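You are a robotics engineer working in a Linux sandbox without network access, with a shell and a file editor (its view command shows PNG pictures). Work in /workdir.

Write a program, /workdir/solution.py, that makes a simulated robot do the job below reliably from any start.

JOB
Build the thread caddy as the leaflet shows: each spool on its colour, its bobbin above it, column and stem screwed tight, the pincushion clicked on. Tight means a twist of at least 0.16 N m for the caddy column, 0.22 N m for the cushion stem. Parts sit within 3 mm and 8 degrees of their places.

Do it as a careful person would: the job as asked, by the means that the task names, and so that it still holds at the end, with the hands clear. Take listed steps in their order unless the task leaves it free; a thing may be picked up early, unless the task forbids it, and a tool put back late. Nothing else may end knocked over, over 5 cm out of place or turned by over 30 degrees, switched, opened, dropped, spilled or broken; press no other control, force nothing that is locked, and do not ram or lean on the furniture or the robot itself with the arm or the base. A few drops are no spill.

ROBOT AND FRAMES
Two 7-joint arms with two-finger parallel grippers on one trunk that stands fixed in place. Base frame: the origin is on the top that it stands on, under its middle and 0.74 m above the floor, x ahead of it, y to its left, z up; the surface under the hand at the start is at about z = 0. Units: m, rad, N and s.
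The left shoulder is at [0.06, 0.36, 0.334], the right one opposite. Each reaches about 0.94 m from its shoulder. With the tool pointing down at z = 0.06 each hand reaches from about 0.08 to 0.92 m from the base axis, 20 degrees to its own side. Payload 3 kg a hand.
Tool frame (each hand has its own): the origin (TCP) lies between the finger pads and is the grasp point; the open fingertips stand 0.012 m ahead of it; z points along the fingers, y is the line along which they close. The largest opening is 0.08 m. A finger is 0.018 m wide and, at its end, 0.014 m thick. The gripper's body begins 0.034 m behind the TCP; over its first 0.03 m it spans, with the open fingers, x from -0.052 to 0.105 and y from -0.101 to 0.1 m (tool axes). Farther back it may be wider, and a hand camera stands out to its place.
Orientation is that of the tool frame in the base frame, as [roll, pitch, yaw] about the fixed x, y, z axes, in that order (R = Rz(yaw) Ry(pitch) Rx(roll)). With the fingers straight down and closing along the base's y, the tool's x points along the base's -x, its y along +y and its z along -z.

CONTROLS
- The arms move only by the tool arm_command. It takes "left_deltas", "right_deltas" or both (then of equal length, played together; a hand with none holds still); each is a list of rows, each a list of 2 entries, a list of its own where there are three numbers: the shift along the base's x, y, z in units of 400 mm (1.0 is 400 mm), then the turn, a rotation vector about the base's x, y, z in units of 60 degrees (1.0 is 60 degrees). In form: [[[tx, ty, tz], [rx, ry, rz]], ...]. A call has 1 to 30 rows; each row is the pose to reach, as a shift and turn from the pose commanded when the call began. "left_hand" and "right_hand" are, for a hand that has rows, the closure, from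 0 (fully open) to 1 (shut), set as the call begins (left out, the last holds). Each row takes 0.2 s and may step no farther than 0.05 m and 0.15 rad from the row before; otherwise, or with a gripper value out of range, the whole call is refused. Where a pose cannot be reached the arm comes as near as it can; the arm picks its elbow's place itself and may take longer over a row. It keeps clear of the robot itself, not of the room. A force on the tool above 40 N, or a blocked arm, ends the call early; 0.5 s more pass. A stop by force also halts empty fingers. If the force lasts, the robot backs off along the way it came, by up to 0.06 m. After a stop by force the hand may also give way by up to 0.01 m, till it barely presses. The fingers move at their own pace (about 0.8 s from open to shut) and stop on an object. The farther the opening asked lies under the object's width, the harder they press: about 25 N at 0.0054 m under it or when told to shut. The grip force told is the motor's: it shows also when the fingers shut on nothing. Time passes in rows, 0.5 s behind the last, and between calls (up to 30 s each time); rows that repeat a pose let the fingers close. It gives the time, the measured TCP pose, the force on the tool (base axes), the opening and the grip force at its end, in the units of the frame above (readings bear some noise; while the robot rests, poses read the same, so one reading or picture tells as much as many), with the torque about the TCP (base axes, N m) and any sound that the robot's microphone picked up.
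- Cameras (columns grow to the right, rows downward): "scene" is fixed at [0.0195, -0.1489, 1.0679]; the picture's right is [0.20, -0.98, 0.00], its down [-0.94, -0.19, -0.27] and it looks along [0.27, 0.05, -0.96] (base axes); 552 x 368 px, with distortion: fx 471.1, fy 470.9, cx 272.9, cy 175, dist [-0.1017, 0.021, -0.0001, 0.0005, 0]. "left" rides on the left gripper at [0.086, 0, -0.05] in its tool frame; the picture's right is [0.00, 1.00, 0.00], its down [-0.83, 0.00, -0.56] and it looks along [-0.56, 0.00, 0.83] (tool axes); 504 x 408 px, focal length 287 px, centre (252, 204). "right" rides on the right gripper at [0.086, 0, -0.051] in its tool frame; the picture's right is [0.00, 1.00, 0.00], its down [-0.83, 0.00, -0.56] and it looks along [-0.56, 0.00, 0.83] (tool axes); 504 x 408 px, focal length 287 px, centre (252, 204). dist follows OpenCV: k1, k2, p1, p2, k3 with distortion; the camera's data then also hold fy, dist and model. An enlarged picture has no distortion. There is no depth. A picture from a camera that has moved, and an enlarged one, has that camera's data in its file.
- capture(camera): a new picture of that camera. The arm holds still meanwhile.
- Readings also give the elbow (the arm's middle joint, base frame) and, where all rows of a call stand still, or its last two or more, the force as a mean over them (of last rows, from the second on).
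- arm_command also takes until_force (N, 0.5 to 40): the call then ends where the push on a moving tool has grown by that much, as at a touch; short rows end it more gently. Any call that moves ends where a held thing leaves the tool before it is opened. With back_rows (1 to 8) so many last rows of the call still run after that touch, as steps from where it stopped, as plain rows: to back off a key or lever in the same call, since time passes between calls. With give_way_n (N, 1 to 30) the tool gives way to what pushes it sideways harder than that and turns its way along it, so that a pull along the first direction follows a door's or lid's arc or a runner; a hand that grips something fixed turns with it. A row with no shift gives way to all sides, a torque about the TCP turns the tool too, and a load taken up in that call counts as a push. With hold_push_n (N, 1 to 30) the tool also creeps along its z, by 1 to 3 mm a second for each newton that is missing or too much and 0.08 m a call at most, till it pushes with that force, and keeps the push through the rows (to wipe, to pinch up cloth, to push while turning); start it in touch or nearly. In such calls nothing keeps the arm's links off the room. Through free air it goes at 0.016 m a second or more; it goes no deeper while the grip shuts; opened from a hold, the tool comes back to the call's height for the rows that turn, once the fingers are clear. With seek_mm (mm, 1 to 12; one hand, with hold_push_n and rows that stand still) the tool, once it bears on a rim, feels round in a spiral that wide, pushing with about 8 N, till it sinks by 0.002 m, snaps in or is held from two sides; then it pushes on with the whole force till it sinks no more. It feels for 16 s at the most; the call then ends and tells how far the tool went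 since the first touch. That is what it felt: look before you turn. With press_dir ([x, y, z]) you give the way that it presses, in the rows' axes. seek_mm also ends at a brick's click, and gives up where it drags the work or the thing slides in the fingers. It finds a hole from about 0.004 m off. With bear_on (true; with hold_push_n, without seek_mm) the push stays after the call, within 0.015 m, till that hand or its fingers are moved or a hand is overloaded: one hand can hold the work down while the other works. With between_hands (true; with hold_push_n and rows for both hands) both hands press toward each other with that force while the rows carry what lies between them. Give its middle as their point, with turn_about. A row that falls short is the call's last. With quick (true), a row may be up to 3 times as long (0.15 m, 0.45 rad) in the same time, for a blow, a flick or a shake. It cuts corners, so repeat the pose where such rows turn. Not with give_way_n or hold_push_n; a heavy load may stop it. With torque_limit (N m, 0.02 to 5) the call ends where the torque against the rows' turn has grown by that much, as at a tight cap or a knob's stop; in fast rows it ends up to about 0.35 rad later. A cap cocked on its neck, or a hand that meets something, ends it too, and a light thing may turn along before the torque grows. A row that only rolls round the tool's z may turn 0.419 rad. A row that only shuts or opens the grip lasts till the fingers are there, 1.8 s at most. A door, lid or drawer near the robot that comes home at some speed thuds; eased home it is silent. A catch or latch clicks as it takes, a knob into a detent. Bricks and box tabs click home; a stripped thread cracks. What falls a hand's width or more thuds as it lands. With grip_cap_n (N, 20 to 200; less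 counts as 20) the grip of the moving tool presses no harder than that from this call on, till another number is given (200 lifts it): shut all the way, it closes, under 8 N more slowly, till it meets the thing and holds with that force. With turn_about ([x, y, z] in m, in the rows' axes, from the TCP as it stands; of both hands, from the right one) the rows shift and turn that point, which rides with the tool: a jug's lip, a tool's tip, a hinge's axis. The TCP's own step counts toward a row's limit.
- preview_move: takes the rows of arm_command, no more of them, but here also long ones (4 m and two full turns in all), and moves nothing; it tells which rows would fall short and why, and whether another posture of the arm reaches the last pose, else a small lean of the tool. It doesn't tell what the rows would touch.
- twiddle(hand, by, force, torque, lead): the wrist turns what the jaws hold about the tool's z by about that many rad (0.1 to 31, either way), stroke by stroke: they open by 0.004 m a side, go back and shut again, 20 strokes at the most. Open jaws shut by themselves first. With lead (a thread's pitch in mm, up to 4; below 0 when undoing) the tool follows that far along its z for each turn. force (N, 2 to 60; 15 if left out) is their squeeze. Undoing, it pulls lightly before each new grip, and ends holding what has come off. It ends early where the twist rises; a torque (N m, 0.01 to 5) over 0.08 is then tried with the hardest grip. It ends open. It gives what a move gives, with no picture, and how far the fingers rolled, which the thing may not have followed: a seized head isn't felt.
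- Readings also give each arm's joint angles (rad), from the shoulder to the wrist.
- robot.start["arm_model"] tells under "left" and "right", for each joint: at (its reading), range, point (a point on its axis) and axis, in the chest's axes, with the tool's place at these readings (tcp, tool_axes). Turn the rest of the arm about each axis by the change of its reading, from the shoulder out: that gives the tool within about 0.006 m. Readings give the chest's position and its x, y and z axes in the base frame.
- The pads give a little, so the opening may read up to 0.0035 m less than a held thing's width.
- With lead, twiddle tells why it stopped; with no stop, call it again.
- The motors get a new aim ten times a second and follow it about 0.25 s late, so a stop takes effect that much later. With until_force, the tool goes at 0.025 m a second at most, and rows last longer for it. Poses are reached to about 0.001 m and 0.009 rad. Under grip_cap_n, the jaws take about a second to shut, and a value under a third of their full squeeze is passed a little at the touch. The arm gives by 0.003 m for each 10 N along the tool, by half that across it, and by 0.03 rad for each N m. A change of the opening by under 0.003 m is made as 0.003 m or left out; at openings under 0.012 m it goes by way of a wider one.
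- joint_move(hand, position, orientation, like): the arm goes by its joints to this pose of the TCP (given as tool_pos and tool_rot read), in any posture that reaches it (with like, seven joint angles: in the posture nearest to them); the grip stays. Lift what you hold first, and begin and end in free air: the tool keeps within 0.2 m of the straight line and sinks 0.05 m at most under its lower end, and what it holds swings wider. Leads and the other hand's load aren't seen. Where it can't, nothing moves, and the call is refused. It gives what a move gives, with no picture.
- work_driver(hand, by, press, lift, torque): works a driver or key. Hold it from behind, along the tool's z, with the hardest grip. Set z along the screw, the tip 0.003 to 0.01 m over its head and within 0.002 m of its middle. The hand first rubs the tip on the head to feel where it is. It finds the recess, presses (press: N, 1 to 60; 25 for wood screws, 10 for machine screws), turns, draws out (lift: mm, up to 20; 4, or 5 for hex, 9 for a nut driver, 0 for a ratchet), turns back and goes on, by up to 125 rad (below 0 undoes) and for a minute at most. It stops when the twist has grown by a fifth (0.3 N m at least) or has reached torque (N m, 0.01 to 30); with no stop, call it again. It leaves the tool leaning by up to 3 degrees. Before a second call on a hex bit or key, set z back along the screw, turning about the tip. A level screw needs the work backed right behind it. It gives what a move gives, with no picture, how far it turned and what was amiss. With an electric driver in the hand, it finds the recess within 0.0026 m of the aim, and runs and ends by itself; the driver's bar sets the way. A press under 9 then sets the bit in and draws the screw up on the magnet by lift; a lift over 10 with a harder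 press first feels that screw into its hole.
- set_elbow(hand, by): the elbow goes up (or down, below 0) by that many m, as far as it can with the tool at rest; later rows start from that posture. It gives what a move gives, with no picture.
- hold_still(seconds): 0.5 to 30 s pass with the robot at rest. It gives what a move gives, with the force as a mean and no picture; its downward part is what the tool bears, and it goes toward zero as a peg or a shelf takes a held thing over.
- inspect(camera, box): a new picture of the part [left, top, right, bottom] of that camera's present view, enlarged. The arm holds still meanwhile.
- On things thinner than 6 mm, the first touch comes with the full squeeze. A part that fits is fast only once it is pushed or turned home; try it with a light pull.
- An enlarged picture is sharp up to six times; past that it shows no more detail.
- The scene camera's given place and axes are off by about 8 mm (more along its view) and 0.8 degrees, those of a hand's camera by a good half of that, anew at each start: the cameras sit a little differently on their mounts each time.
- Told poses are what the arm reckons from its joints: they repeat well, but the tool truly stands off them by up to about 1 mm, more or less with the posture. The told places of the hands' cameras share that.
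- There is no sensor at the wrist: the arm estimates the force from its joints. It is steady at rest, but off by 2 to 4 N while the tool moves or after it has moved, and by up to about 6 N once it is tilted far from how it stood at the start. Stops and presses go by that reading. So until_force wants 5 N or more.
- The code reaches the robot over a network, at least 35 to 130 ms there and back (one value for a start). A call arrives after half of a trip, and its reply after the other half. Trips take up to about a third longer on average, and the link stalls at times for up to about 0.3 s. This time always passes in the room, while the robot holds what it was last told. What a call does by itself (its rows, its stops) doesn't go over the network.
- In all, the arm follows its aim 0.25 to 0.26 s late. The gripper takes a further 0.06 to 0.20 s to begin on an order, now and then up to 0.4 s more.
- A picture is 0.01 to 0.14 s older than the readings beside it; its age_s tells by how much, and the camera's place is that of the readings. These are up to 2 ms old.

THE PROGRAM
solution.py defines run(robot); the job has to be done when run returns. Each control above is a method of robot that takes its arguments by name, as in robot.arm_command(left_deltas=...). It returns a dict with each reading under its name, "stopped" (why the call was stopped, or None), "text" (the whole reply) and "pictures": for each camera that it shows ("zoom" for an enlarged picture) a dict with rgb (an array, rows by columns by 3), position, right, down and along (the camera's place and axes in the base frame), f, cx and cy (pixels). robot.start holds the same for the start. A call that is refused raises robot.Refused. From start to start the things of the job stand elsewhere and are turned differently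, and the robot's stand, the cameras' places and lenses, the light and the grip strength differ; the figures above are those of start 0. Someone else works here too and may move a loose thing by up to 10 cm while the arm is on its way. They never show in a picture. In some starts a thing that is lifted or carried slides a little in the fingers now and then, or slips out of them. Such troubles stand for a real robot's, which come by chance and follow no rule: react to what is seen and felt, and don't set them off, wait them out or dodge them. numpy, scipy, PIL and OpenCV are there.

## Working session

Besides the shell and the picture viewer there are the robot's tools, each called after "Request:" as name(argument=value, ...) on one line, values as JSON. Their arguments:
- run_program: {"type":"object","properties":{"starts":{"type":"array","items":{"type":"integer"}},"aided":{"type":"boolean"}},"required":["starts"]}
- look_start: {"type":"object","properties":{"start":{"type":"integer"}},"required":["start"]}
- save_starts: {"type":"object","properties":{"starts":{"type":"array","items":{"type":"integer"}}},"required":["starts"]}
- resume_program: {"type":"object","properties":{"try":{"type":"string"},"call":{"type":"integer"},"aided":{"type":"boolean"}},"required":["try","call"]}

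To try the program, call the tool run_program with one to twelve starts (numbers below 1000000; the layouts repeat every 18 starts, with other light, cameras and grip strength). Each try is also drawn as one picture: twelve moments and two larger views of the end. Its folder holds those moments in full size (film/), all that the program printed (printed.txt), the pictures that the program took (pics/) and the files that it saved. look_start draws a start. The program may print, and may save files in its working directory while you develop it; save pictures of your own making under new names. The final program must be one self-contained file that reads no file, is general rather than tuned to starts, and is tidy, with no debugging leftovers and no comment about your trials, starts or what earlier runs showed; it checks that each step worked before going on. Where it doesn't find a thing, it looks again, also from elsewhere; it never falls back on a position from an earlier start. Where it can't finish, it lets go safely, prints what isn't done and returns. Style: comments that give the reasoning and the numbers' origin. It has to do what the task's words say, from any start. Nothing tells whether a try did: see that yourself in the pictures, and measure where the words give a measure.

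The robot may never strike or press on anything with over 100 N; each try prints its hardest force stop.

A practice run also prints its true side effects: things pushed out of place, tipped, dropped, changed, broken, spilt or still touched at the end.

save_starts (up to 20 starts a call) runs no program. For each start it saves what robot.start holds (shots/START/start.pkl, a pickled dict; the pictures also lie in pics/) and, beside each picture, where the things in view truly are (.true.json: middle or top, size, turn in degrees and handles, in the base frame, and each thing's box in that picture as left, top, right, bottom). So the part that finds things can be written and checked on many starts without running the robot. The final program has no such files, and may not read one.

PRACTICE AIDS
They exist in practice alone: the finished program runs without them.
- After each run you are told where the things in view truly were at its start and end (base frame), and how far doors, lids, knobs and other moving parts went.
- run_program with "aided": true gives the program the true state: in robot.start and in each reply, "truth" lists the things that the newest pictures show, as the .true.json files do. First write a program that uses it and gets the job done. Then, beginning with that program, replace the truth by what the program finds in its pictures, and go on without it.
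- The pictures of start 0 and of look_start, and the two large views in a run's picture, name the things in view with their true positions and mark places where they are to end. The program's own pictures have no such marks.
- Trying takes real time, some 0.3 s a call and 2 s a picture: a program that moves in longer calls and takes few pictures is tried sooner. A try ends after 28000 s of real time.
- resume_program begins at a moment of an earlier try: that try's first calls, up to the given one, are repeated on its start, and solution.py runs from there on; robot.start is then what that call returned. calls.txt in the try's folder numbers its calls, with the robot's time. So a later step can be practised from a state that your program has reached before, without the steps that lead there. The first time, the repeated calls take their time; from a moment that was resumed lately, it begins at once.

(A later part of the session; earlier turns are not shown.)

```bash
cd /workdir; cat dev/trace.py; for s in 36 38 40 42 43 45 46 53; do echo == $s; cat runs/027_start$s/printed.txt | head -30; done
```

```text
# ======== dev tracing
import pickle,time,functools,traceback
np.set_printoptions(precision=2,suppress=True,linewidth=200)
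T0=time.time(); LOG=open('log.txt','w'); NSHOT=[0]; NCALL=[0]
def log(*a): print(*a,file=LOG,flush=True)
def P(p): return f"[{p.p[0]*1000:.1f} {p.p[1]*1000:.1f} {p.p[2]*1000:.1f} | ax {np.degrees(p.R[0,2]):.1f} {np.degrees(p.R[1,2]):.1f} | yaw {np.degrees(bearing(p.R[:,0])):.1f}]" if p else 'None'
def H(p): return f"[{p.p[0]*1000:.2f} {p.p[1]*1000:.2f} {p.p[2]*1000:.2f} | sw {np.degrees(np.arctan2(p.R[0,2],-p.R[2,2])):.1f} side {np.degrees(np.arcsin(p.R[1,2])):.1f}]"
_call=Arm.call
def call(self,control,**a):
    NCALL[0]+=1
    try: r=_call(self,control,**a)
    except Exception as e: log('  REFUSED',NCALL[0],control,e); raise
    if control=='preview_move':
        if 'short' in r['text']: log('  PREVIEW',r['text'])
    elif control not in('capture','inspect'):
        o={k:v for k,v in a.items() if not k.endswith('deltas') and k not in('hand','position','orientation','like','press_dir')}
        dq=np.abs(self.q-a['like']).max() if 'like' in a else 0
        log(f"  c{NCALL[0]} t{r.get('time',0):.0f} {self.hand[0]} {control[:5]} {o or ''} -> {self.tool.p*1000} gap {self.gap*1000:.1f} F{self.read('ft_force')} g{self.read('grasp_force'):.0f}",f'dq {dq:.2f}' if dq>.15 else '',(r['stopped'] or '')[:150])
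        rest=' '.join(l for l in r['text'].split('\n') if not l.startswith(('left_','right_','chest','time','left joints','right joints','stopped')) and 'head pan' not in l and 'so far' not in l)
        if rest.strip(): log('     TEXT',rest[:300])
    return r
Arm.call=call
_look=Arm.look
def look(self,points=None):
    v=_look(self,points)
    pic=dict(rgb=v.rgb,f=v.f,cx=v.centre[0]+.5,cy=v.centre[1]+.5,position=v.told.p,right=v.told.R[:,0],down=v.told.R[:,1],along=v.told.R[:,2])
    sc=self.scene
    pic.update(cam=self.hand,tag='full' if points is None else 'zoom',read={k:x for k,x in self.readings.items() if k.startswith(('left_','right_'))},mount=self.mount,truth=self.readings.get('truth'),
       scene={p.name:(p.pose.p,p.pose.R,p.fitted) for p in sc.things()},load=self.load and (self.load.name,self.hold.p,self.hold.R))
    pickle.dump(pic,open('shot%03d.pkl'%NSHOT[0],'wb')); log(f'  shot {NSHOT[0]} f {v.f:.0f}'); v.n=NSHOT[0]; NSHOT[0]+=1
    return v
Arm.look=look
def dump_state(job,name='state.pkl'):
    sc=job.scene
    pickle.dump(dict(mounts=[a.mount for a in job.arms],parts={p.name:(p.pose.p,p.pose.R,p.fitted) for p in sc.things()},trays=[(t.pose.p,t.pose.R) for t in sc.trays],fixed=sc.fixed),open(name,'wb'))
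def part_named(job,n): return next(p for p in job.scene.parts if p.name==n)
def wrapped(f,name,after,before=None):
    def g(*a,**k):
        if before: before(*a,**k)
        t=time.process_time()
        try: r=f(*a,**k)
        except Setback as e:
            if not getattr(e,'seen',0): log('  SETBACK in',name,':',e,f'(last agreement {LAST[0]:.2f})'); e.seen=1
            raise
        g.dt=time.process_time()-t
        try: after and after(r,*a,**k)
        except Exception as e: log('trace error',name,repr(e))
        return r
    return g
def traced(cls,name,after=None,before=None):
    if cls is None: globals()[name]=wrapped(globals()[name],name,after,before)
    else: setattr(cls,name,wrapped(getattr(cls,name),name,after,before))
def desc(w): 
    return f"{w.arm.hand[0]} {w.cost:.2f} hd {np.degrees(bearing(-w.tool.R[:,0])):4.0f} p {np.arcsin(-w.tool.R[2,0]):.2f} d{w.drop*1000:.0f}"
LAST=[0]
_agreement=agreement
def agreement(*a,**k): LAST[0]=_agreement(*a,**k); return LAST[0]
traced(None,'locate',lambda r,arm,part,reach: log(f'  LOCATE {LAST[0]:.2f}',part.name,P(part.pose)))
traced(None,'measure_hold',lambda r,arm: log(f'  HOLD {LAST[0]:.2f}',H(arm.hold)))
traced(None,'measure_anchor',lambda r,arm,part: log(f'  ANCHOR {LAST[0]:.2f}',P(part.anchor.pose)))
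MEAS=[None]
traced(None,'measure',lambda r,*a,**k: MEAS.__setitem__(0,r))
traced(None,'check_seat',lambda r,arm,part: log(f'  SEAT {LAST[0]:.2f}',(MEAS[0].p-part.home.p)*1000,P(part.pose)))
traced(None,'plan',lambda r,arms,part: log('  PLAN',part.name,r and (r.part.name,desc(r.take),desc(r.put),P(r.spot)),f'{plan.dt:.1f}s'))
traced(None,'destination',lambda r,*a: log('  DEST',P(r[0]),desc(r[1])))
traced(None,'lookout',lambda r,arm,start,*a: norm(r.p-start.p)>0 and log('  LOOKOUT',(r.p-start.p)*1000))
traced(Arm,'feel',lambda r,*a: log(f'  FEEL left {r*1000:.1f}'))
traced(Job,'fit',None,lambda job,part: (log('==== ',part.name),log(f'  wall {time.time()-T0:.0f} cpu {time.process_time():.0f}')))
traced(Job,'advance')
traced(None,'recognise',lambda r,v,part,h,o: log('  RECOGNISE',part.kind,h(part.middle)*1000,f'lean {np.degrees(h.lean):.0f} ->',r and (r(part.middle)*1000,f'lean {np.degrees(r.lean):.0f} brg {np.degrees(bearing(r.axis)):.0f}','%.2f'%agreement(v,part,r,o)),f'last {LAST[0]:.2f} {recognise.dt:.1f}s'))
traced(None,'look_at_pin',lambda r,arm,part: r is None and log(f'  NOT ON PIN {LAST[0]:.2f}'))
def _stock(r,job,*a):
    for p in job.scene.things():
        if not p.fitted or p.keyed: log('    ',p.name,P(p.pose))
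    log('  MISSING',[p.name for p in job.missing])
traced(Job,'survey',lambda r,job: (dump_state(job),log('MOUNTS',[a.mount*1000 for a in job.arms]),_stock(r,job)))
traced(Job,'recover',_stock,lambda job,w: log('  RECOVER'))


class Proxy:
    def __init__(s,robot,start): s._r=robot; s.start=start
    def __getattr__(s,k): return getattr(s._r,k)
def resumed(robot,st,state):
    job=Job(Proxy(robot,pickle.load(open(f'/workdir/shots/{st}/start.pkl','rb'))))
    job.arms[0].readings.update(robot.start); D=pickle.load(open(state,'rb')); sc=job.scene
    for a,m in zip(job.arms,D['mounts']): a.mount=m; a.aim=a.tool
    for p in (sc.base,*sc.parts):
        if p.name in D['parts']: x,R,p.fitted=D['parts'][p.name]; p.pose=Pose(x,R)
    sc.trays=[Part('tray').at(Pose(*x)) for x in D['trays']]; sc.fixed=D['fixed']; sc.table=sc.base.pose
    return job
== 36
green spool: the left arm was stopped: stopped in row 4 (left hand): the held thing left the tool; the commanded pose is now the measured one
blue bobbin: the left arm would fall short
blue bobbin: the left arm would fall short
blue bobbin: the left arm would fall short
The caddy is built.
== 38
yellow bobbin: the left arm would fall short
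The caddy is built.
== 40
pink spool: the right arm was stopped: stopped in row 4 (right hand): the held thing left the tool; the commanded pose is now the measured one
pink spool: the pink spool is not to be found
pink spool: the pink spool is not to be found
blue spool: the left arm was stopped: stopped in row 4 (left hand): the held thing left the tool; the commanded pose is now the measured one
blue spool: the blue spool has been moved
The caddy is built.
== 42
column: the left arm was stopped: stopped in row 4 (left hand): the held thing left the tool; the commanded pose is now the measured one
red bobbin: the right arm would fall short
red bobbin: the right arm would fall short
tier: the right arm was stopped: stopped in row 4 (right hand): the held thing left the tool; the commanded pose is now the measured one
purple spool: the left arm was stopped: stopped in row 4 (left hand): the held thing left the tool; the commanded pose is now the measured one
The caddy is built.
== 43
green bobbin: the green bobbin is not where it was
The caddy is built.
== 45
yellow bobbin: the left arm would fall short
yellow bobbin: the left arm would fall short
yellow bobbin: the left arm would fall short
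tier: the tier is not where it was
The caddy is built.
== 46
The caddy is built.
== 53
green spool: the green spool is not where it was
The caddy is built.
```

```bash
cd /workdir; for s in 36 45 42 38; do echo "=========== $s"; grep -n -B9 "PREVIEW" runs/027_start$s/log.txt | cut -c1-420; done
```

```text
=========== 36
1034-  c735 t1230 l arm_c  -> [ 283.9 -201.   226.8] gap 30.2 F[ 0.2  1.1 -0.4] g0  
1035-  shot 158 f 753
1036-  SEAT 0.88 [ 0.4  -0.17  0.68] [284.2 -161.3 169.9 | ax 0.0 0.0 | yaw 7.0]
1037-  c737 t1232 l arm_c  -> [ 284.7 -200.5  250.7] gap 30.2 F[ 1.2  0.8 -1.7] g0  
1038-====  blue bobbin
1039-  wall 3346 cpu 164
1040-  PLAN blue bobbin ('blue bobbin', 'l 1.35 hd  160 p -0.50 d0', 'l 1.60 hd -165 p -0.50 d0', 'None') 21.4s
1041-  c738 t1254 l arm_c {'left_hand': 0.61875} -> [ 284.6 -200.6  250.3] gap 30.2 F[ 1.2  0.7 -1.5] g0  
1042-  REFUSED 739 joint_move joint_move was refused: it found no way there; nothing moved
1043:  PREVIEW left hand would fall short: row 25, 26, 27 (row 25: the arm would meet the other arm; short by 0.012 m and 0.122 rad; no clear posture reaches the last pose from here; it does with the tool turned by [-0.209, -0.122, -0.087] rad about the base axes)
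1044-  SETBACK in advance : the left arm would fall short (last agreement 0.88)
1045-  PLAN blue bobbin ('blue bobbin', 'l 2.07 hd  -10 p 0.50 d0', 'l 2.27 hd   -5 p 0.50 d0', 'None') 55.9s
1046-  c741 t1284 l arm_c {'left_hand': 0.61875} -> [ 284.6 -200.6  250.3] gap 30.2 F[ 1.3  0.8 -1.5] g0  
1047-  REFUSED 742 joint_move joint_move was refused: it found no way there; nothing moved
1048:  PREVIEW left hand would fall short: row 25, 26, 27, 28, 29 (row 25: the arm would meet the other arm; short by 0.005 m and 0.017 rad; no clear posture reaches the last pose from here; it does with the tool turned by [-0.227, 0.035, -0.122] rad about the base axes)
1049-  SETBACK in advance : the left arm would fall short (last agreement 0.88)
1050-  PLAN blue bobbin ('blue bobbin', 'l 2.96 hd  170 p -0.50 d0', 'l 1.60 hd -165 p -0.50 d0', 'None') 55.9s
1051-  c744 t1315 l arm_c {'left_hand': 0.61875} -> [ 284.6 -200.6  250.3] gap 30.2 F[ 1.3  0.8 -1.4] g0  
1052-  REFUSED 745 joint_move joint_move was refused: it found no way there; nothing moved
1053:  PREVIEW left hand would fall short: row 25, 26, 27, 28, 29 (row 25: the arm would meet the other arm; short by 0.005 m and 0.052 rad; no clear posture reaches the last pose from here; it does with the tool turned by [-0.227, 0.035, -0.122] rad about the base axes)
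=========== 45
469-  c334 t611 l arm_c  -> [338.4  65.3 134.1] gap 30.9 F[-0.1  0.4  0.3] g0  
470-====  yellow bobbin
471-  wall 1311 cpu 77
472-  PLAN yellow bobbin ('yellow bobbin', 'l 2.58 hd -170 p 0.60 d0', 'l 1.30 hd  134 p 0.60 d0', 'None') 6.8s
473-  c335 t618 l arm_c {'left_hand': 0.61875} -> [338.5  65.2 134. ] gap 30.9 F[-0.1  0.3  0.2] g0  
474-  c336 t621 l joint  -> [ 317.1 -161.6  133.9] gap 30.9 F[-0.5 -0.2  0. ] g0  
475-  c337 t624 l joint  -> [ 179.2 -350.6  137.5] gap 30.9 F[ 0.6  1.6 -1. ] g0  
476-  shot 74 f 710
477-  LOCATE 0.84 yellow bobbin [178.7 -350.4 0.2 | ax 0.0 0.0 | yaw -0.0]
478:  PREVIEW left hand would fall short: row 3, 4, 5 (row 3: the arm would meet the robot's body; short by 0.019 m and 0.0 rad; no clear posture reaches the last pose from here; it does with the tool turned by [-0.175, 0.157, 0.105] rad about the base axes)
479-  SETBACK in advance : the left arm would fall short (last agreement 0.84)
480-  PLAN yellow bobbin ('yellow bobbin', 'l 4.48 hd -170 p 0.56 d0', 'l 1.24 hd  134 p 0.56 d0', 'None') 14.8s
481-  c340 t640 l arm_c {'left_hand': 0.61875} -> [ 179.6 -350.5  137.6] gap 30.9 F[ 0.4  1.5 -0.8] g0  
482-  c341 t641 l joint  -> [ 182.3 -350.1  138.3] gap 30.9 F[-0.5  0.4 -1.2] g0  
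483-  shot 75 f 760
484-  LOCATE 0.84 yellow bobbin [178.6 -350.3 0.4 | ax 0.0 0.0 | yaw -0.0]
485:  PREVIEW left hand would fall short: row 3, 4, 5 (row 3: the arm would meet the robot's body; short by 0.019 m and 0.0 rad; no clear posture reaches the last pose from here; it does with the tool turned by [-0.192, 0.157, 0.105] rad about the base axes)
486-  SETBACK in advance : the left arm would fall short (last agreement 0.84)
487-  PLAN yellow bobbin ('yellow bobbin', 'l 5.49 hd  170 p 0.50 d0', 'l 1.16 hd  134 p 0.50 d0', 'None') 13.4s
488-  c344 t655 l arm_c {'left_hand': 0.61875} -> [ 182.2 -350.2  138.4] gap 30.9 F[-0.5  0.4 -1. ] g0  
489-  c345 t657 l joint  -> [ 185.6 -351.   138. ] gap 30.9 F[-0.9  0.1 -0.7] g0  
490-  shot 76 f 822
491-  LOCATE 0.83 yellow bobbin [178.4 -350.9 0.5 | ax 0.0 0.0 | yaw -0.0]
492:  PREVIEW left hand would fall short: row 2, 3, 4, 5 (row 2: the arm would meet the other arm; short by 0.012 m and 0.0 rad; no clear posture reaches the last pose from here; it does with the tool turned by [-0.227, 0.035, 0.122] rad about the base axes)
=========== 42
652-  c452 t767 l joint  -> [546.8 558.7 546.1] gap 30.4 F[ 0.9  0.4 -1.5] g0  
653-  c453 t770 l joint  -> [248.7 790.2 712.6] gap 30.4 F[-1.7 -0.5 -0.6] g0  
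654-  c454 t770 r arm_c {'right_hand': 0.61875} -> [ 246.9 -791.4  713. ] gap 30.4 F[ 0.4 -0.7 -1.1] g0  
655-  c455 t772 r joint  -> [ 624.1 -436.2  671.4] gap 30.4 F[-1.1 -1.6 -0.4] g0  
656-  c456 t774 r joint  -> [634.2  60.1 391.4] gap 30.4 F[-0.7 -1.  -0.4] g0  
657-  REFUSED 457 joint_move joint_move was refused: it found no way there; nothing moved
658-  c459 t781 r arm_c  -> [213.1 344.9 119.2] gap 30.4 F[-0.1 -1.  -0.3] g0  
659-  shot 104 f 976
660-  LOCATE 0.94 red bobbin [213.1 345.2 4.1 | ax 0.0 -0.0 | yaw 2.6]
661:  PREVIEW right hand would fall short: row 1, 2, 3, 4 (row 1: the arm would meet the robot's body; short by 0.012 m and 0.0 rad; no clear posture reaches the last pose from here; it does with the tool turned by [0.052, 0.262, 0.0] rad about the base axes)
--
693-  c484 t828 r arm_c  -> [493.2  -7.5 149.9] gap 38.8 F[ 1.   0.1 -0.6] g0  
694-  PLAN red bobbin ('red bobbin', 'r 2.96 hd  180 p 0.00 d0', 'r 0.61 hd  147 p 0.00 d0', 'None') 5.2s
695-  c485 t835 r arm_c {'right_hand': 0.61875} -> [493.4  -7.3 149.8] gap 30.8 F[ 0.9  0.  -0.7] g0  
696-  c486 t836 r joint  -> [407.1  47.3 154.5] gap 30.8 F[-0.2  0.4 -0.1] g0  
697-  REFUSED 487 joint_move joint_move was refused: it found no way there; nothing moved
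698-  c489 t843 r arm_c  -> [229.1 332.2 121.9] gap 30.8 F[ 0.3 -1.1  0.5] g0  
699-  c491 t844 r arm_c  -> [212.6 345.3 118.8] gap 30.8 F[-0.2 -1.   0.8] g0  
700-  shot 109 f 968
701-  LOCATE 0.92 red bobbin [213.0 345.3 4.2 | ax 0.0 -0.0 | yaw 2.6]
702:  PREVIEW right hand would fall short: row 1, 2, 3, 4 (row 1: the arm would meet the robot's body; short by 0.012 m and 0.0 rad; no clear posture reaches the last pose from here; it does with the tool turned by [0.0, 0.262, 0.0] rad about the base axes)
=========== 38
449-  c318 t553 l arm_c  -> [354.9  54.  130.2] gap 30.2 F[ 0.5  0.6 -1.1] g0  
450-====  yellow bobbin
451-  wall 1187 cpu 56
452-  PLAN yellow bobbin ('yellow bobbin', 'l 2.60 hd -170 p 0.50 d0', 'l 1.18 hd  152 p 0.50 d0', 'None') 8.6s
453-  c319 t562 l arm_c {'left_hand': 0.61875} -> [355.   54.  130.2] gap 30.2 F[ 0.6  0.5 -1.1] g0  
454-  c320 t565 l joint  -> [ 324.5 -165.2  135.7] gap 30.2 F[ 1.5  1.1 -1. ] g0  
455-  c321 t568 l joint  -> [ 183.6 -344.   137.2] gap 30.2 F[0.6 0.2 0.2] g0  
456-  shot 71 f 796
457-  LOCATE 0.84 yellow bobbin [180.9 -344.9 0.6 | ax -0.0 -0.0 | yaw 2.1]
458:  PREVIEW left hand would fall short: row 3, 4, 5 (row 3: the arm would meet the robot's body; short by 0.022 m and 0.0 rad; no clear posture reaches the last pose from here; it does with the tool turned by [-0.192, 0.157, 0.087] rad about the base axes)
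```

```bash
cd /workdir; cat src/40_chain.py src/50_scene.py
```

```text
# ---------------------------------------------------------------- the arms' shape and reach

def angle_about(axis, a, b):
    return np.arctan2(dot(np.cross(a, b), axis), dot(a, b) - dot(a, axis) * dot(b, axis))


def two_turns(k1, k2, a, b, branch):
    """Angles for which spin(k1) spin(k2) a = b (Paden and Kahan's second problem)."""
    c, n = k1 @ k2, np.cross(k1, k2)
    u = (dot(b, k1) - c * dot(a, k2)) / (1 - c * c)
    v = (dot(a, k2) - c * dot(b, k1)) / (1 - c * c)
    w = branch * np.sqrt((dot(a, a) - u * u - v * v - 2 * u * v * c) / (n @ n))
    between = u[..., None] * k1 + v[..., None] * k2 + w[..., None] * n
    return angle_about(k1, between, b), angle_about(k2, a, between)


class Chain:
    """An arm's kinematics, from the joint axes that robot.start tells."""

    def __init__(self, start, hand):
        model, chest = start["arm_model"][hand], np.array(start["chest position"])
        self.at = np.array(model["at"])
        self.low, self.high = np.array(model["range"]).T
        self.points, self.axes = np.array(model["point"]) + chest, unit(np.array(model["axis"]))
        self.tool = Pose(model["tcp"] + chest, Rotation.from_matrix(np.array(model["tool_axes"]).T).as_matrix())
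        self.shoulder = self.points[1]

    def forward(self, q):
        """TCP, tool axes and joint points for one posture or many."""
        R, t, joints = np.eye(3), np.zeros(q.shape[:-1] + (3,)), []
        for i in range(7):
            joints.append(apply(R, self.points[i]) + t)
            R = R @ spin(self.axes[i], q[..., i] - self.at[i])
            t = joints[-1] - apply(R, self.points[i])
        return apply(R, self.tool.p) + t, R @ self.tool.R, np.stack(joints, -2)

    def pose(self, q):
        return Pose(*self.forward(q)[:2])

    def postures(self, pose):
        """All postures for a tool pose. Once the last joint is chosen, the wrist's
        place fixes the elbow angle and the other joints follow in closed form."""
        last, wrist_branch, shoulder_branch = (
            g.ravel() for g in np.meshgrid(np.linspace(self.low[6], self.high[6], 200), [1, -1], [1, -1]))
        S, E, W, F = self.points[[1, 3, 5, 6]]
        k = self.axes
        R7 = pose.R @ self.tool.R.T
        R6 = R7 @ spin(k[6], self.at[6] - last)
        wrist = pose.p + R7 @ (F - self.tool.p) + apply(R6, W - F)
        a, b = S - E, W - E
        bend = angle_about(k[3], a, b)
        with np.errstate(invalid="ignore"):
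            d4 = np.sign(bend) * np.arccos((a @ a + b @ b - norm(wrist - S) ** 2) / (2 * norm(a) * norm(b))) - bend
            R4 = spin(k[3], d4)
            d5, d6 = two_turns(k[4], k[5], apply(flip(R6), S - wrist), apply(flip(R4), a) - b, wrist_branch)
            R3 = R6 @ flip(R4 @ spin(k[4], d5) @ spin(k[5], d6))
            d1, d2 = two_turns(k[0], k[1], k[2], apply(R3, k[2]), shoulder_branch)
            d3 = angle_about(k[2], k[3], apply(flip(spin(k[0], d1) @ spin(k[1], d2)) @ R3, k[3]))
        middle = (self.low + self.high) / 2
        q = middle + wrap(np.c_[d1, d2, d3, d4, d5, d6, last - self.at[6]] + self.at - middle)
        return q[self.slack(q) > 0.06]

    def slack(self, q):
        return np.minimum(q - self.low, self.high - q).min(-1)

    def strain(self, q):
        """0 for a relaxed posture: elbow up, wrist not rolled over, joints off their stops."""
        near_stop = np.clip(0.3 - np.minimum(q - self.low, self.high - q), 0, None)
        return 0.5 * q[..., 2] ** 2 + 0.2 * q[..., 4] ** 2 + 40 * (near_stop ** 2).sum(-1)

    def follow(self, q, pose):
        """The posture for the pose that is nearest to q; None if the arm would have to swing round."""
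        postures = self.postures(pose)
        apart = norm(postures - q)
        return postures[apart.argmin()] if len(postures) and apart.min() < 1.2 else None

    def balls(self, q):
        """The links as balls (x, y, z, radius): the first seven are shoulder and upper
        arm, then come elbow, forearm and wrist. The joints' housings stand out sideways."""
        _, R, joints = self.forward(q)
        S, knuckle, E, W, F = joints[[1, 2, 3, 5, 6]]
        across, turned = [], np.eye(3)
        for axis, angle in zip(self.axes, q - self.at):
            across.append(turned @ axis)
            turned = turned @ spin(axis, angle)
        limbs = ((S - 0.072 * across[1], S + 0.072 * across[1], 0.058, 3), (0.75 * S + 0.25 * knuckle, knuckle, 0.06, 4),
                 (E - 0.055 * across[3], E + 0.055 * across[3], 0.058, 2), (E, W + 0.078 * across[5], 0.053, 7),
                 (0.5 * (E + W), W, 0.05, 4), (F - 0.107 * R[:, 2], F, 0.048, 3))
        return np.array([(*(a + (b - a) * k / (n - 1)), r) for a, b, r, n in limbs for k in range(n)])


# The hand in tool axes, measured in side views: palm, the box on its back,
# the slanted camera in two steps, its bar and the wrist's flange with its handle.
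HAND_BOXES = np.array([[(-0.020, -0.101, -0.105), (0.020, 0.101, -0.034)],
                       [(-0.052, -0.016, -0.085), (-0.020, 0.016, -0.045)],
                       [(0.072, -0.020, -0.085), (0.108, 0.020, -0.058)],
                       [(0.072, -0.020, -0.058), (0.099, 0.020, -0.050)],
                       [(0.020, -0.008, -0.100), (0.080, 0.008, -0.064)],
                       [(-0.045, -0.105, -0.160), (0.045, 0.105, -0.100)]])
AMPLE = 0.04  # more room than this makes no difference


def hand_boxes(gap):
    return np.vstack([HAND_BOXES, finger_boxes(gap)])


def lowest(tool, boxes):
    return (tool.p[2] + np.where(CORNERS, boxes[:, 1:], boxes[:, :1]) @ tool.R[2]).min()


def clearance(tool, boxes, balls, floor=-1.0):
    """Least distance, up to AMPLE, from boxes in tool axes to the balls and the floor."""
    bottom = lowest(tool, boxes)
    balls = balls[balls[:, 2] + balls[:, 3] > bottom - AMPLE]
    centres = np.ascontiguousarray(tool.local(balls[:, :3]).T, np.float32)
    middle, half = boxes.mean(1).astype(np.float32), ((boxes[:, 1] - boxes[:, 0]) / 2).astype(np.float32)
    outside = np.maximum(np.abs(centres - middle[..., None]) - half[..., None], 0)
    distance = np.sqrt(np.einsum("bin,bin->bn", outside, outside).min(0)) - balls[:, 3]
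    return min(bottom - floor, distance.min(initial=AMPLE))


def gap_between(a, b):
    """Least distance, up to AMPLE, between two sets of balls."""
    b = b[b[:, 2] + b[:, 3] > (a[:, 2] - a[:, 3]).min() - AMPLE]
    return (cdist(a[:, :3], b[:, :3]) - a[:, 3:] - b[:, 3]).min(initial=AMPLE)


def as_balls(points, radius=0.0):
    return np.c_[points, np.full(len(points), radius)]


# ---------------------------------------------------------------- what stands on the table

TRAY_FLOOR = 0.004
LARGE_FIRST = ("tier", "stem", "column", "cushion", "spool", "bobbin")  # a large part's detail can pass for a small one
FOUND = 0.5  # support; a part that is there has 0.6 to 0.9, a chance likeness up to 0.4
# The robot's own fixed parts: its post with foot, cross bar and head, and the arms' pedestals.
POST = np.vstack([as_balls(Solid([(60, 0), (60, 70)]).skin(0.01)),
                  as_balls(np.linspace((-0.1, 0, 0.1), (0.06, 0, 0.1), 9), 0.04),
                  as_balls(np.linspace((-0.01, 0, 0.12), (-0.14, 0, 0.65), 19), 0.045),
                  as_balls(np.linspace((-0.2, 0, 0.75), (-0.05, 0, 0.85), 3), 0.13)])
PEDESTAL = np.vstack([as_balls(Solid([(78, 0), (78, 140), (62, 165), (62, 330)], at=(0.004, 0.006, 0)).skin(0.01)),
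                      as_balls(np.array(list(itertools.product(np.linspace(-0.15, 0.01, 17), (-0.087, 0.087),
                                                               (0.008, 0.02)))), 0.008),
                      as_balls(np.linspace((-0.1, 0, 0.03), (-0.03, 0, 0.05), 5), 0.07)])
# Room that the hands leave free, in a tray's axes: behind the left one for the leaflet
# (A3, leaning back at 60 degrees), beside the right one for the heap of cloth.
LEAFLET_ROOM = np.array([(0.15 + 0.5 * s + max(0, s - 0.3), y, 0.87 * min(s, 0.3))
                         for s in np.arange(0, 0.4, 0.012) for y in np.arange(-0.26, 0.35, 0.015)])
CLOTH_ROOM = Solid([(125, 0), (115, 30), (65, 115)], at=(0.105, -0.28, 0)).skin(0.012)
# In the axes of the base as it is laid out: the table's corners, and beyond its
# far edge the room of a counter with machines that are up to 0.35 m high.
TABLE = np.array([(-0.45, -0.68), (0.46, 0.58)])
COUNTER_ROOM = np.array(list(itertools.product((0.6, 0.75, 0.9), np.arange(-1.0, 0.7, 0.08), (0.05, 0.22))))


class Scene:
    def __init__(self):
        self.base = Part("base")
        self.base.fitted = True
        column = Part("column", None, self.base, BASE_TOP * Z, 0.009)
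        self.tier = Part("tier", None, column, COLUMN_TOP * Z, 0.034)
        stem = Part("stem", None, self.tier, HUB_TOP * Z, 0.008)
        cushion = Part("cushion", None, stem, CUSHION_SEAT * Z, 0.0065)

        def threads(anchor, pegs):
            return [Part(kind, colour, anchor, pegs[colour] + z * Z, PEG_LENGTH - z)
                    for kind, z in (("spool", 0), ("bobbin", SPOOL_LENGTH)) for colour in reversed(pegs)]

        self.parts = [column, *threads(self.base, LOWER), self.tier, stem, *threads(self.tier, UPPER), cushion]
        self.trays, self.fixed = [], POST
        self.table = None  # the base's pose in the first survey, from which the table is reckoned

    def things(self, but=None):
        return [p for p in (self.base, *self.parts) if p.pose is not None and p is not but]

    def near(self, point, but=None):
        """The things that could cover this point from a camera."""
        return [p for p in self.things(but) if norm((p.pose.p - point)[:2]) < 0.15 + p.radius]

    def balls(self, but=None):
        return np.vstack([self.fixed, *(as_balls(p.pose(p.skin)) for p in self.things(but) + self.trays)])

    def floor(self, point):
        inside = any(np.all(np.abs(t.pose.local(point)[:2]) < Rim.half) for t in self.trays)
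        return TRAY_FLOOR if inside else 0.0

    def in_the_open(self, point):
        """Whether the point is on the table, with nothing fixed around or above it."""
        at = self.table.local(point)[:2]
        covered = norm((self.fixed[:, :3] - point)[:, :2]) < self.fixed[:, 3] + 8 * MM
        return np.all(at > TABLE[0]) and np.all(at < TABLE[1]) and not covered.any()

    @property
    def top_disc(self):
        return self.tier if self.tier.fitted else self.base

    @property
    def safe_level(self):
        """Hands travel above every loose part, since someone may have moved one."""
        if not self.table:
            return 0.29  # the leaflet is the tallest thing
        return max((p.skin[:, 2].max() for p in self.parts if not p.fitted), default=0.05)

    def assembly(self, piece):
        """A piece of the caddy with all that is fitted on it, as one part."""
        whole = piece.at(piece.pose)
        whole.solids = [solid.moved(piece.pose.local(p.pose(solid.at)))
                        for p in self.things() if p.fitted and p.rests_on(piece) for solid in p.solids]
        return whole

    def move_caddy(self, piece, pose):
        """Takes a new measure of one piece of the caddy. All of it shifts along; what rests on the piece turns too."""
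        old = piece.pose
        turned = spin(Z, bearing(pose.R[:, 0]) - bearing(old.R[:, 0]))
        for part in self.things():
            if part.fitted:
                R = turned if part.rests_on(piece) else np.eye(3)
                part.pose = Pose(pose.p + R @ (part.pose.p - old.p), R @ part.pose.R)

    def find_caddy(self, views):
        """Finds the caddy by its top disc, in the one view that shows it best: until the cameras are
        calibrated, views don't agree. If spools hide the dots, it is taken to have turned the least."""
        disc = self.top_disc
        disc.pose = disc.pose or Pose(0 * Z)
        pegs, whole = UPPER if disc is self.tier else LOWER, self.assembly(disc)
        turns = np.arange(-1, 1, 0.08) * np.pi / len(pegs)
        rests = upright(bearing(disc.pose.R[:, 0]) + turns, disc.pose.p[2])
        found = [(score * view.shows(pose(disc.skin)).mean(), pose, view)
                 for view in views for score, pose in find([view], whole, rests[::2], [])]
        _, pose, view = max(found, key=lambda f: f[0], default=(0, disc.pose, views[0]))
        pose = max((Pose(pose.p, rest.R) for rest in rests), key=lambda p: agreement(view, whole, p))
        score, pose = confirm([view], whole, pose, [])
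        if score < FOUND:
            raise Setback(f"the {disc.name} is not to be seen")
        if not any(p.fitted and p.colour and p.anchor is disc for p in self.parts):
            pose = by_dots(views, pose, pegs)
        self.move_caddy(disc, Pose(at_height(pose.p, disc.pose.p[2]), pose.R))

    def check(self, views):
        """Measures the caddy and the loose parts again, and forgets the places of those that are gone."""
        disc = self.top_disc
        score, pose = confirm(views, self.assembly(disc), disc.pose, [p for p in self.things() if not p.fitted])
        if score > FOUND:
            self.move_caddy(disc, Pose(at_height(pose.p, disc.pose.p[2]), pose.R))
        else:
            self.find_caddy(views)
        for part in self.things():
            if not (part.fitted or part.on_pin):
                score, pose = confirm(views, part, part.pose, self.things(part))
                part.pose = Pose(at_height(pose.p, part.pose.p[2]), pose.R) if score > FOUND else None

    def find_parts(self, views):
        """Finds the parts as they are laid out, standing."""
        for kind in LARGE_FIRST:
            wanted = [p for p in self.parts if p.kind == kind]
            found = find(views, wanted[0], standing(wanted[0]), self.things(), len(wanted), self.in_the_open)
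            # The cushion's plain round outline needs more support: a few other things have one like it.
            self.assign(views, wanted, [pose for score, pose in found if score > (0.75 if kind == "cushion" else FOUND)])

    def hunches(self, views, wanted):
        """Poses, standing or fallen, in which these parts of one kind may be; the likeliest first."""
        part = wanted[0]
        found = [f for rests in (standing(part), fallen(part)) if rests
                 for f in find(views, part, rests, self.things(), len(wanted) + 1, self.in_the_open)]
        return [resting(part, pose, self.floor(pose(part.middle)))
                for score, pose in sorted(found, key=lambda f: -f[0]) if score > 0.2]

    def assign(self, views, wanted, poses):
        """Tells which of these parts of one kind is in which pose, by their colours."""
        pairs = zip(poses, wanted)
        if poses and wanted[0].colour:
            twins = [wanted[0].at(pose) for pose in poses]
            tints = [thread_tint(views, t, t.pose, [o for o in self.things() + twins if o is not t]) for t in twins]
            chosen = linear_sum_assignment(unlike(tints, [p.colour for p in wanted]))
            pairs = [(poses[i], wanted[j]) for i, j in zip(*chosen)]
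        for pose, part in pairs:
            pose = resting(part, pose, self.floor(min(pose(part.skin), key=lambda point: point[2])))
            part.pose = by_dots(views, pose, UPPER) if part.keyed else pose

    def find_surroundings(self, views):
        """Finds the trays and fences off what stands around them. The leaflet's
        print can pass for a tray, but only the trays flank the base."""
        self.table = self.base.pose
        self.fixed = np.vstack([POST, as_balls(self.table(COUNTER_ROOM), 0.15)])
        tray, yaw = Part("tray"), bearing(self.base.pose.R[:, 0])
        found = find(views, tray, upright(yaw + np.radians(np.arange(-25, 26, 2.5)), 0), [self.base], 4)
        for side, room in ((1, LEAFLET_ROOM), (-1, CLOTH_ROOM)):
            for score, pose in found:
                ahead, beside, _ = self.base.pose.local(pose.p)
                if score > 0.6 and abs(ahead) < 0.2 and 0.15 < side * beside < 0.45:
                    self.trays.append(tray.at(Pose(at_height(pose.p, 0), pose.R)))
                    self.fixed = np.vstack([self.fixed, as_balls(pose(room), 3 * MM)])
                    break
```

```bash
cd /workdir; sed -n 1053,1100p runs/027_start36/log.txt | cut -c1-260; echo; sed -n 492,530p runs/027_start45/log.txt | cut -c1-260; echo; sed -n 661,670p runs/027_start42/log.txt | cut -c1-260;  sed -n 702,730p runs/027_start42/log.txt | cut -c1-260; echo; sed -n 458,480p runs/027_start38/log.txt | cut -c1-260
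```

```text
  PREVIEW left hand would fall short: row 25, 26, 27, 28, 29 (row 25: the arm would meet the other arm; short by 0.005 m and 0.052 rad; no clear posture reaches the last pose from here; it does with the tool turned by [-0.227, 0.035, -0.122] rad about the base
  SETBACK in advance : the left arm would fall short (last agreement 0.88)
  PLAN blue bobbin ('blue bobbin', 'r 1.75 hd  160 p 0.00 d0', 'r 0.20 hd -112 p 0.00 d0', '[285.2 66.3 4.0 | ax 0.0 0.0 | yaw 0.0]') 26.6s
  c747 t1344 l joint  -> [618.8 283.3 578.6] gap 30.2 F[-0.6 -0.1 -1.6] g0  
  c748 t1347 l joint  -> [249.1 789.7 712.6] gap 30.2 F[-0.5 -0.8 -0.7] g0  
  c749 t1348 r arm_c {'right_hand': 0.61875} -> [ 246.8 -791.1  712.7] gap 30.6 F[0.7 2.6 0. ] g0  
  c750 t1351 r joint  -> [ 606.8 -610.7  627.7] gap 30.6 F[ 0.2  3.8 -1.4] g0  
  c751 t1352 r joint  -> [ 674.7 -537.8  331.6] gap 30.6 F[1.5 2.4 0. ] g0  
  c752 t1354 r joint  -> [ 291.4 -411.7   68.8] gap 30.6 F[-0.3  1.   0.1] g0  
  shot 159 f 716
  LOCATE 0.88 blue bobbin [291.8 -412.7 4.3 | ax -0.0 -0.0 | yaw 2.2]
  c755 t1356 r arm_c {'until_force': 7} -> [ 291.9 -412.5   41.3] gap 30.6 F[0.2 0.8 0.2] g0  
  FEEL left 0.3
  shot 160 f 576
  LOCATE 0.84 blue bobbin [291.6 -412.6 4.6 | ax -0.0 -0.0 | yaw 2.2]
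  c757 t1357 r arm_c  -> [ 291.9 -412.5   33.4] gap 30.6 F[-0.1  1.7  0.2] g0  
  c758 t1358 r arm_c {'until_force': 7} -> [ 291.7 -412.6   19.5] gap 30.6 F[0.7 2.  0.1] g0  
  FEEL left -0.1
  c759 t1360 r arm_c {'right_hand': 1.0} -> [ 291.7 -412.6   19.5] gap 19.2 F[0.8 2.1 0.1] g37  
  c760 t1360 r arm_c  -> [ 291.5 -412.1   69. ] gap 19.2 F[-1.1  0.5 -0.2] g37  
  shot 161 f 530
  HOLD 0.86 [0.20 0.03 15.15 | sw -0.0 side -0.0]
  DEST [285.2 66.3 4.0 | ax 0.0 0.0 | yaw 0.0] r 0.20 hd -112 p 0.00 d0
  REFUSED 762 joint_move joint_move was refused: it found no way there; nothing moved
  c764 t1368 r arm_c  -> [ 403.7 -565.7  239.4] gap 19.2 F[-0.3  1.7  1. ] g38  
  REFUSED 765 joint_move joint_move was refused: it found no way there; nothing moved
  c767 t1374 r arm_c  -> [ 523.6 -489.1  308.6] gap 19.2 F[0.3 3.2 0.4] g37  
  REFUSED 768 joint_move joint_move was refused: it found no way there; nothing moved
  c770 t1380 r arm_c  -> [ 620.  -305.4  354.9] gap 19.2 F[ 1.   2.7 -1.2] g37  
  c771 t1381 r joint  -> [ 619.6 -305.5  394.3] gap 19.2 F[1.3 4.  0.5] g37  
  c772 t1383 r joint  -> [ 570.3 -112.8  328. ] gap 19.2 F[-0.4  1.5 -1.9] g37  
  c773 t1385 r joint  -> [441.2  25.8 223.6] gap 19.2 F[ 0.2  2.1 -0.3] g37  
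  c774 t1388 r joint  -> [284.8  66.5 113.7] gap 19.2 F[1.2 0.8 0.3] g37  
  c775 t1388 r joint  -> [285.4  66.4  73.8] gap 19.2 F[0.4 0.9 0.3] g36  
  shot 162 f 530
  HOLD 0.89 [0.35 -0.11 16.69 | sw -0.1 side -0.0]
  c778 t1391 r arm_c {'until_force': 7} -> [285.1  65.7  32.5] gap 19.2 F[ 0.3  1.8 -0.5] g37  
  FEEL left -0.2
  c779 t1393 r arm_c {'until_force': 7} -> [284.9  65.3  21.2] gap 19.2 F[-0.2  1.4  0.3] g37  stopped in row 5 (right hand): the force on the tool changed by as much as was asked; the commanded pose now lies on the row's line, as far along as t
  c780 t1394 r arm_c {'until_force': 7} -> [284.9  66.1  21.5] gap 19.2 F[0.1 1.6 0.3] g37  stopped in row 1 (right hand): the force on the tool changed by as much as was asked; the commanded pose now lies on the row's line, as far along as t
  FEEL left 1.3
  c781 t1395 r arm_c {'right_hand': 0.61875} -> [284.9  66.1  21.4] gap 30.3 F[0.1 1.7 0. ] g0  
  c782 t1396 r arm_c  -> [285.5  65.6  74.4] gap 30.3 F[ 1.   0.2 -0.9] g0  
  PLAN blue bobbin ('blue bobbin', 'l 0.57 hd -100 p -0.25 d0', 'l 1.23 hd  177 p -0.25 d0', 'None') 1.8s
  c783 t1399 r joint  -> [285.1  65.4 114.9] gap 30.3 F[-0.6  1.4 -0.2] g0  
  c784 t1401 r joint  -> [ 601.5 -129.1  345.8] gap 30.3 F[0.8 0.7 0.7] g0 dq 0.22 
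  c785 t1403 r joint  -> [ 590.1 -534.5  586.1] gap 30.3 F[-0.5  1.8 -0.5] g0  
  c786 t1406 r joint  -> [ 247.8 -790.7  712.9] gap 30.3 F[ 0.1  0.3 -0.5] g0  

  PREVIEW left hand would fall short: row 2, 3, 4, 5 (row 2: the arm would meet the other arm; short by 0.012 m and 0.0 rad; no clear posture reaches the last pose from here; it does with the tool turned by [-0.227, 0.035, 0.122] rad about the base axes)
  SETBACK in advance : the left arm would fall short (last agreement 0.83)
  PLAN yellow bobbin ('yellow bobbin', 'l 5.60 hd   -0 p -0.92 d0', 'l 1.91 hd  -46 p -0.92 d0', 'None') 15.2s
  c348 t673 l arm_c {'left_hand': 0.61875} -> [ 185.5 -351.4  138.5] gap 30.9 F[-0.8  0.1 -0.3] g0  
  c349 t674 l joint  -> [ 438.5 -243.9  289. ] gap 30.9 F[ 0.7  1.1 -0.2] g0  
  c350 t677 l joint  -> [ 315.8 -312.4  209.4] gap 30.9 F[-0.2  1.5  0.2] g0  
  c351 t680 l joint  -> [ 182.2 -351.3  140.1] gap 30.9 F[-0.2  2.1 -1.2] g0  
  shot 77 f 1232
  LOCATE 0.98 yellow bobbin [178.3 -350.8 1.1 | ax 0.0 0.0 | yaw -0.0]
  c354 t685 l arm_c {'until_force': 7} -> [ 182.1 -350.8   37.6] gap 30.9 F[-1.2  1.6  1.1] g0  
  FEEL left -0.2
  shot 78 f 626
  LOCATE 0.96 yellow bobbin [177.7 -350.6 1.5 | ax 0.0 0.0 | yaw -0.0]
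  c356 t686 l arm_c  -> [ 182.1 -350.7   30.9] gap 30.9 F[ 0.5  0.9 -0.4] g0  
  c357 t687 l arm_c {'until_force': 7} -> [ 182.3 -350.7   21.5] gap 30.9 F[0.5 0.9 0. ] g0  
  FEEL left 0.0
  c358 t688 l arm_c {'left_hand': 1.0} -> [ 182.3 -350.8   21.8] gap 19.0 F[0.6 0.8 0.6] g44  
  c359 t689 l arm_c  -> [ 182.  -350.5  140.1] gap 19.0 F[-0.3  1.8 -1.7] g44  
  shot 79 f 535
  HOLD 0.72 [-13.75 -0.35 16.18 | sw 53.1 side -0.2]
  DEST None l 1.94 hd  -46 p -0.93 d0
  c361 t690 l joint  -> [ 183.  -350.4  180.3] gap 19.0 F[-1.3  2.  -0.3] g44  
  c362 t692 l joint  -> [358.4 -16.2 185.7] gap 19.0 F[-0.9  1.4 -0.9] g44  
  c363 t693 l joint  -> [357.6 -16.7 145.1] gap 19.0 F[-0.8  2.4 -0.6] g44  
  shot 80 f 535
  HOLD 0.84 [-12.89 -0.00 15.59 | sw 54.4 side -0.2]
  LOOKOUT [ 10.   -17.32   0.  ]
  c366 t694 l arm_c  -> [367.4 -34.3 134.2] gap 19.0 F[-1.   1.6 -1. ] g43  
  shot 81 f 535
  HOLD 0.83 [-13.08 -0.30 15.83 | sw 54.4 side -0.2]
  shot 82 f 695
  ANCHOR 0.75 [309.2 14.9 0.1 | ax 0.0 0.0 | yaw 4.0]
  c369 t699 l arm_c  -> [358.6 -16.5 133.9] gap 19.0 F[-1.6  0.5 -1.2] g44  
  c371 t700 l arm_c  -> [357.9 -16.5 113. ] gap 19.0 F[-1.9  1.2 -0.5] g44  
  c372 t702 l arm_c {'until_force': 7} -> [358.  -16.6 104.1] gap 19.0 F[-0.8  1.1 -0.8] g44  
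  FEEL left 0.2
  c373 t703 l arm_c {'until_force': 7} -> [357.8 -16.8  94. ] gap 19.0 F[-0.4  1.7  0. ] g44  stopped in row 3 (left hand): the force on the tool changed by as much as was asked; the commanded pose now lies on the row's line, as far along as th
  c374 t704 l arm_c {'until_force': 7} -> [357.8 -16.8  94. ] gap 19.0 F[-0.1  1.9  0. ] g44  stopped in row 1 (left hand): the force on the tool changed by as much as was asked; the commanded pose now lies on the row's line, as far along as th
  FEEL left 2.1

  PREVIEW right hand would fall short: row 1, 2, 3, 4 (row 1: the arm would meet the robot's body; short by 0.012 m and 0.0 rad; no clear posture reaches the last pose from here; it does with the tool turned by [0.052, 0.262, 0.0] rad about the base axes)
  SETBACK in advance : the right arm would fall short (last agreement 0.94)
  PLAN red bobbin ('pink spool', 'r 1.67 hd  130 p 0.00 d0', 'r 0.20 hd -140 p 0.00 d0', '[493.9 -7.6 0.0 | ax 0.0 0.0 | yaw 0.0]') 16.0s
  c462 t798 r arm_c {'right_hand': 0.5125} -> [213.3 344.8 119.1] gap 39.5 F[-0.2 -1.4 -0.4] g0  
  c463 t800 r joint  -> [502.2 200.4 234.2] gap 39.5 F[-0.6  0.2  0.6] g0  
  c464 t802 r joint  -> [261.3 345.5 149.7] gap 39.5 F[ 0.3 -0.1 -0.1] g0  
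  shot 105 f 915
  LOCATE 0.82 pink spool [260.8 345.9 3.9 | ax 0.0 0.0 | yaw 0.3]
  c467 t806 r arm_c {'until_force': 7} -> [261.1 345.4  79.4] gap 39.5 F[0.5 1.4 0.5] g0  
  FEEL left 0.5
  PREVIEW right hand would fall short: row 1, 2, 3, 4 (row 1: the arm would meet the robot's body; short by 0.012 m and 0.0 rad; no clear posture reaches the last pose from here; it does with the tool turned by [0.0, 0.262, 0.0] rad about the base axes)
  SETBACK in advance : the right arm would fall short (last agreement 0.92)
  PLAN red bobbin ('purple spool', 'r 0.69 hd  180 p 0.25 d0', 'r 0.76 hd   94 p 0.25 d0', '[449.4 38.0 0.0 | ax 0.0 0.0 | yaw 0.0]') 15.7s
  c494 t861 r arm_c {'right_hand': 0.5125} -> [212.7 345.2 118.9] gap 38.8 F[-0.1 -1.   0.9] g0  
  c495 t863 r joint  -> [264.8 394.5 158.9] gap 38.8 F[0.5 0.5 0.3] g0  
  shot 110 f 831
  LOCATE 0.79 purple spool [265.5 394.8 3.7 | ax -0.0 0.0 | yaw -4.4]
  c498 t867 r arm_c {'until_force': 7} -> [265.3 394.8  78.2] gap 38.8 F[-0.2 -1.3  1.2] g0  
  FEEL left -0.5
  shot 111 f 505
  LOCATE 0.84 purple spool [264.9 394.4 3.7 | ax -0.0 0.0 | yaw -4.4]
  c500 t868 r arm_c  -> [264.9 394.9  70.6] gap 38.8 F[-1.  -0.9  0.8] g0  
  c501 t870 r arm_c {'until_force': 7} -> [264.8 394.5  48.7] gap 38.8 F[ 2.  -0.7  0.6] g0  
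  FEEL left 0.0
  c502 t871 r arm_c {'right_hand': 1.0} -> [264.8 394.6  48.8] gap 28.0 F[ 1.8 -0.7  0.1] g37  
  c503 t872 r arm_c  -> [264.7 394.2 158.7] gap 28.0 F[ 1.5 -0.4 -0.1] g37  
  shot 112 f 455
  HOLD 0.80 [12.07 -0.03 43.14 | sw -14.2 side 0.0]
  DEST [449.4 38.0 0.0 | ax 0.0 0.0 | yaw 0.0] r 0.74 hd   94 p 0.25 d0
  c505 t874 r joint  -> [264.2 394.5 199.6] gap 28.0 F[-0.8  1.3  0.3] g37  
  c506 t876 r joint  -> [398.7 270.1 218.4] gap 28.0 F[-0.1  0.8 -0.4] g38  
  c507 t878 r joint  -> [449.1  38.8 199.3] gap 28.0 F[ 0.1  1.7 -0.3] g37  
  c508 t879 r joint  -> [449.4  39.3 159.9] gap 28.0 F[ 0.  -0.5  0.1] g37  
  shot 113 f 449
  HOLD 0.87 [11.87 0.20 42.78 | sw -14.1 side 0.0]
  c511 t884 r arm_c {'until_force': 7} -> [449.3  40.   56.7] gap 28.0 F[-0.4  0.7  1.3] g37  
  FEEL left 0.3
  c512 t885 r arm_c {'until_force': 7} -> [449.4  39.7  44.9] gap 28.0 F[-0.3 -0.5  3.7] g37  
  FEEL left 1.0

  PREVIEW left hand would fall short: row 3, 4, 5 (row 3: the arm would meet the robot's body; short by 0.022 m and 0.0 rad; no clear posture reaches the last pose from here; it does with the tool turned by [-0.192, 0.157, 0.087] rad about the base axes)
  SETBACK in advance : the left arm would fall short (last agreement 0.84)
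  PLAN yellow bobbin ('yellow bobbin', 'l 3.10 hd   10 p -0.92 d0', 'l 1.91 hd  -38 p -0.92 d0', 'None') 17.9s
  c324 t587 l arm_c {'left_hand': 0.61875} -> [ 183.8 -343.9  137.3] gap 30.2 F[0.6 0.3 0.3] g0  
  c325 t588 l joint  -> [ 443.3 -242.2  282.3] gap 30.2 F[ 3.6  0.7 -1.5] g0  
  c326 t591 l joint  -> [ 319.4 -309.   204.9] gap 30.2 F[ 0.8 -1.7  0.6] g0  
  c327 t594 l joint  -> [ 184.8 -344.5  137.9] gap 30.2 F[ 0.8 -1.4  1.3] g0  
  shot 72 f 1220
  LOCATE 0.98 yellow bobbin [180.8 -344.5 1.1 | ax -0.0 -0.0 | yaw 2.1]
  c330 t599 l arm_c {'until_force': 7} -> [ 184.9 -343.9   37.5] gap 30.2 F[ 1.6 -0.8  0.6] g0  
  FEEL left -0.3
  shot 73 f 626
  LOCATE 0.98 yellow bobbin [180.9 -344.8 1.3 | ax -0.0 -0.0 | yaw 2.1]
  c332 t600 l arm_c  -> [ 185.1 -344.4   29.9] gap 30.2 F[ 0.6 -1.2  1.3] g0  
  c333 t601 l arm_c {'until_force': 7} -> [ 185.  -344.3   18.9] gap 30.2 F[ 1.4 -1.5  0. ] g0  
  FEEL left 0.2
  c334 t602 l arm_c {'left_hand': 1.0} -> [ 184.7 -344.1   18.5] gap 19.4 F[ 2.  -2.2  1.5] g43  
  c335 t604 l arm_c  -> [ 185.  -344.2  138.2] gap 19.4 F[ 2.3 -0.5  1. ] g43  
  shot 74 f 534
  HOLD 0.79 [-11.63 0.11 14.01 | sw 51.8 side -0.0]
  DEST None l 1.88 hd  -38 p -0.90 d0
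  c337 t605 l joint  -> [ 184.3 -344.   177.3] gap 19.4 F[ 0.7 -1.8  1. ] g42  
  c338 t607 l joint  -> [362.3 -10.6 182.8] gap 19.4 F[-0.6 -2.2  0.5] g43  
```

```bash
cd /workdir; cat dev/sm.py; timeout 200 python dev/sm.py 27 36,45 2>&1 | cut -c1-220 | head -70
```

```text
import sys,re,glob
# one line per part: python3 sm.py RUN [START ...]
run=int(sys.argv[1])
for d in sorted(glob.glob(f'/workdir/runs/{run:03d}_start*')):
    if sys.argv[2:] and d.split('start')[-1] not in sys.argv[2:]: continue
    print('##',d.split('/')[-1])
    try: txt=open(d+'/log.txt').read()
    except FileNotFoundError: continue
    for sec in txt.split('====  ')[1:]:
        name=sec.split('\n')[0]; ts=[int(x) for x in re.findall(r' c\d+ t(\d+)',sec)] or [0]
        f=lambda k:[float(x) for x in re.findall(k+r' (-?[\d.]+)',sec)]
        mn=lambda k:'%.2f'%min(f(k)) if f(k) else '  - '
        seat=re.findall(r'SEAT [\d.]+ (\[.*?\])',sec)
        F=[[float(y) for y in x.split()] for x in re.findall(r' F\[(.*?)\]',sec)] or [[0,0,0]]
        pl=' '.join(a+':'+b for a,b in re.findall(r"DEST (N|\[)[^lr]*? ([lr] [\d.]+)",sec.replace('yaw','')))
        print(f"{name:14}{ts[-1]-ts[0]:4}s L{mn('LOCATE')} H{mn('HOLD')}/{len(f('HOLD'))} A{mn('ANCHOR')}/{len(f('ANCHOR'))} S{mn('SEAT')} {' '.join('%.1f'%float(x) for x in seat[-1][1:-1].split()) if seat else '':15} feel {' '.join('%.1f'%x for x in f('FEEL left')[:8])} Fxy {max((a*a+b*b)**.5 for a,b,c in F):.0f} Fz {max(c for a,b,c in F):.0f} {pl[:40]}",
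              'REF%d'%sec.count('REFUSED') if 'REFUSED' in sec else '', ' '.join(set(re.findall(r'heard: ([\w ,]+)',sec))), '!'*sec.count('SETBACK'))
```

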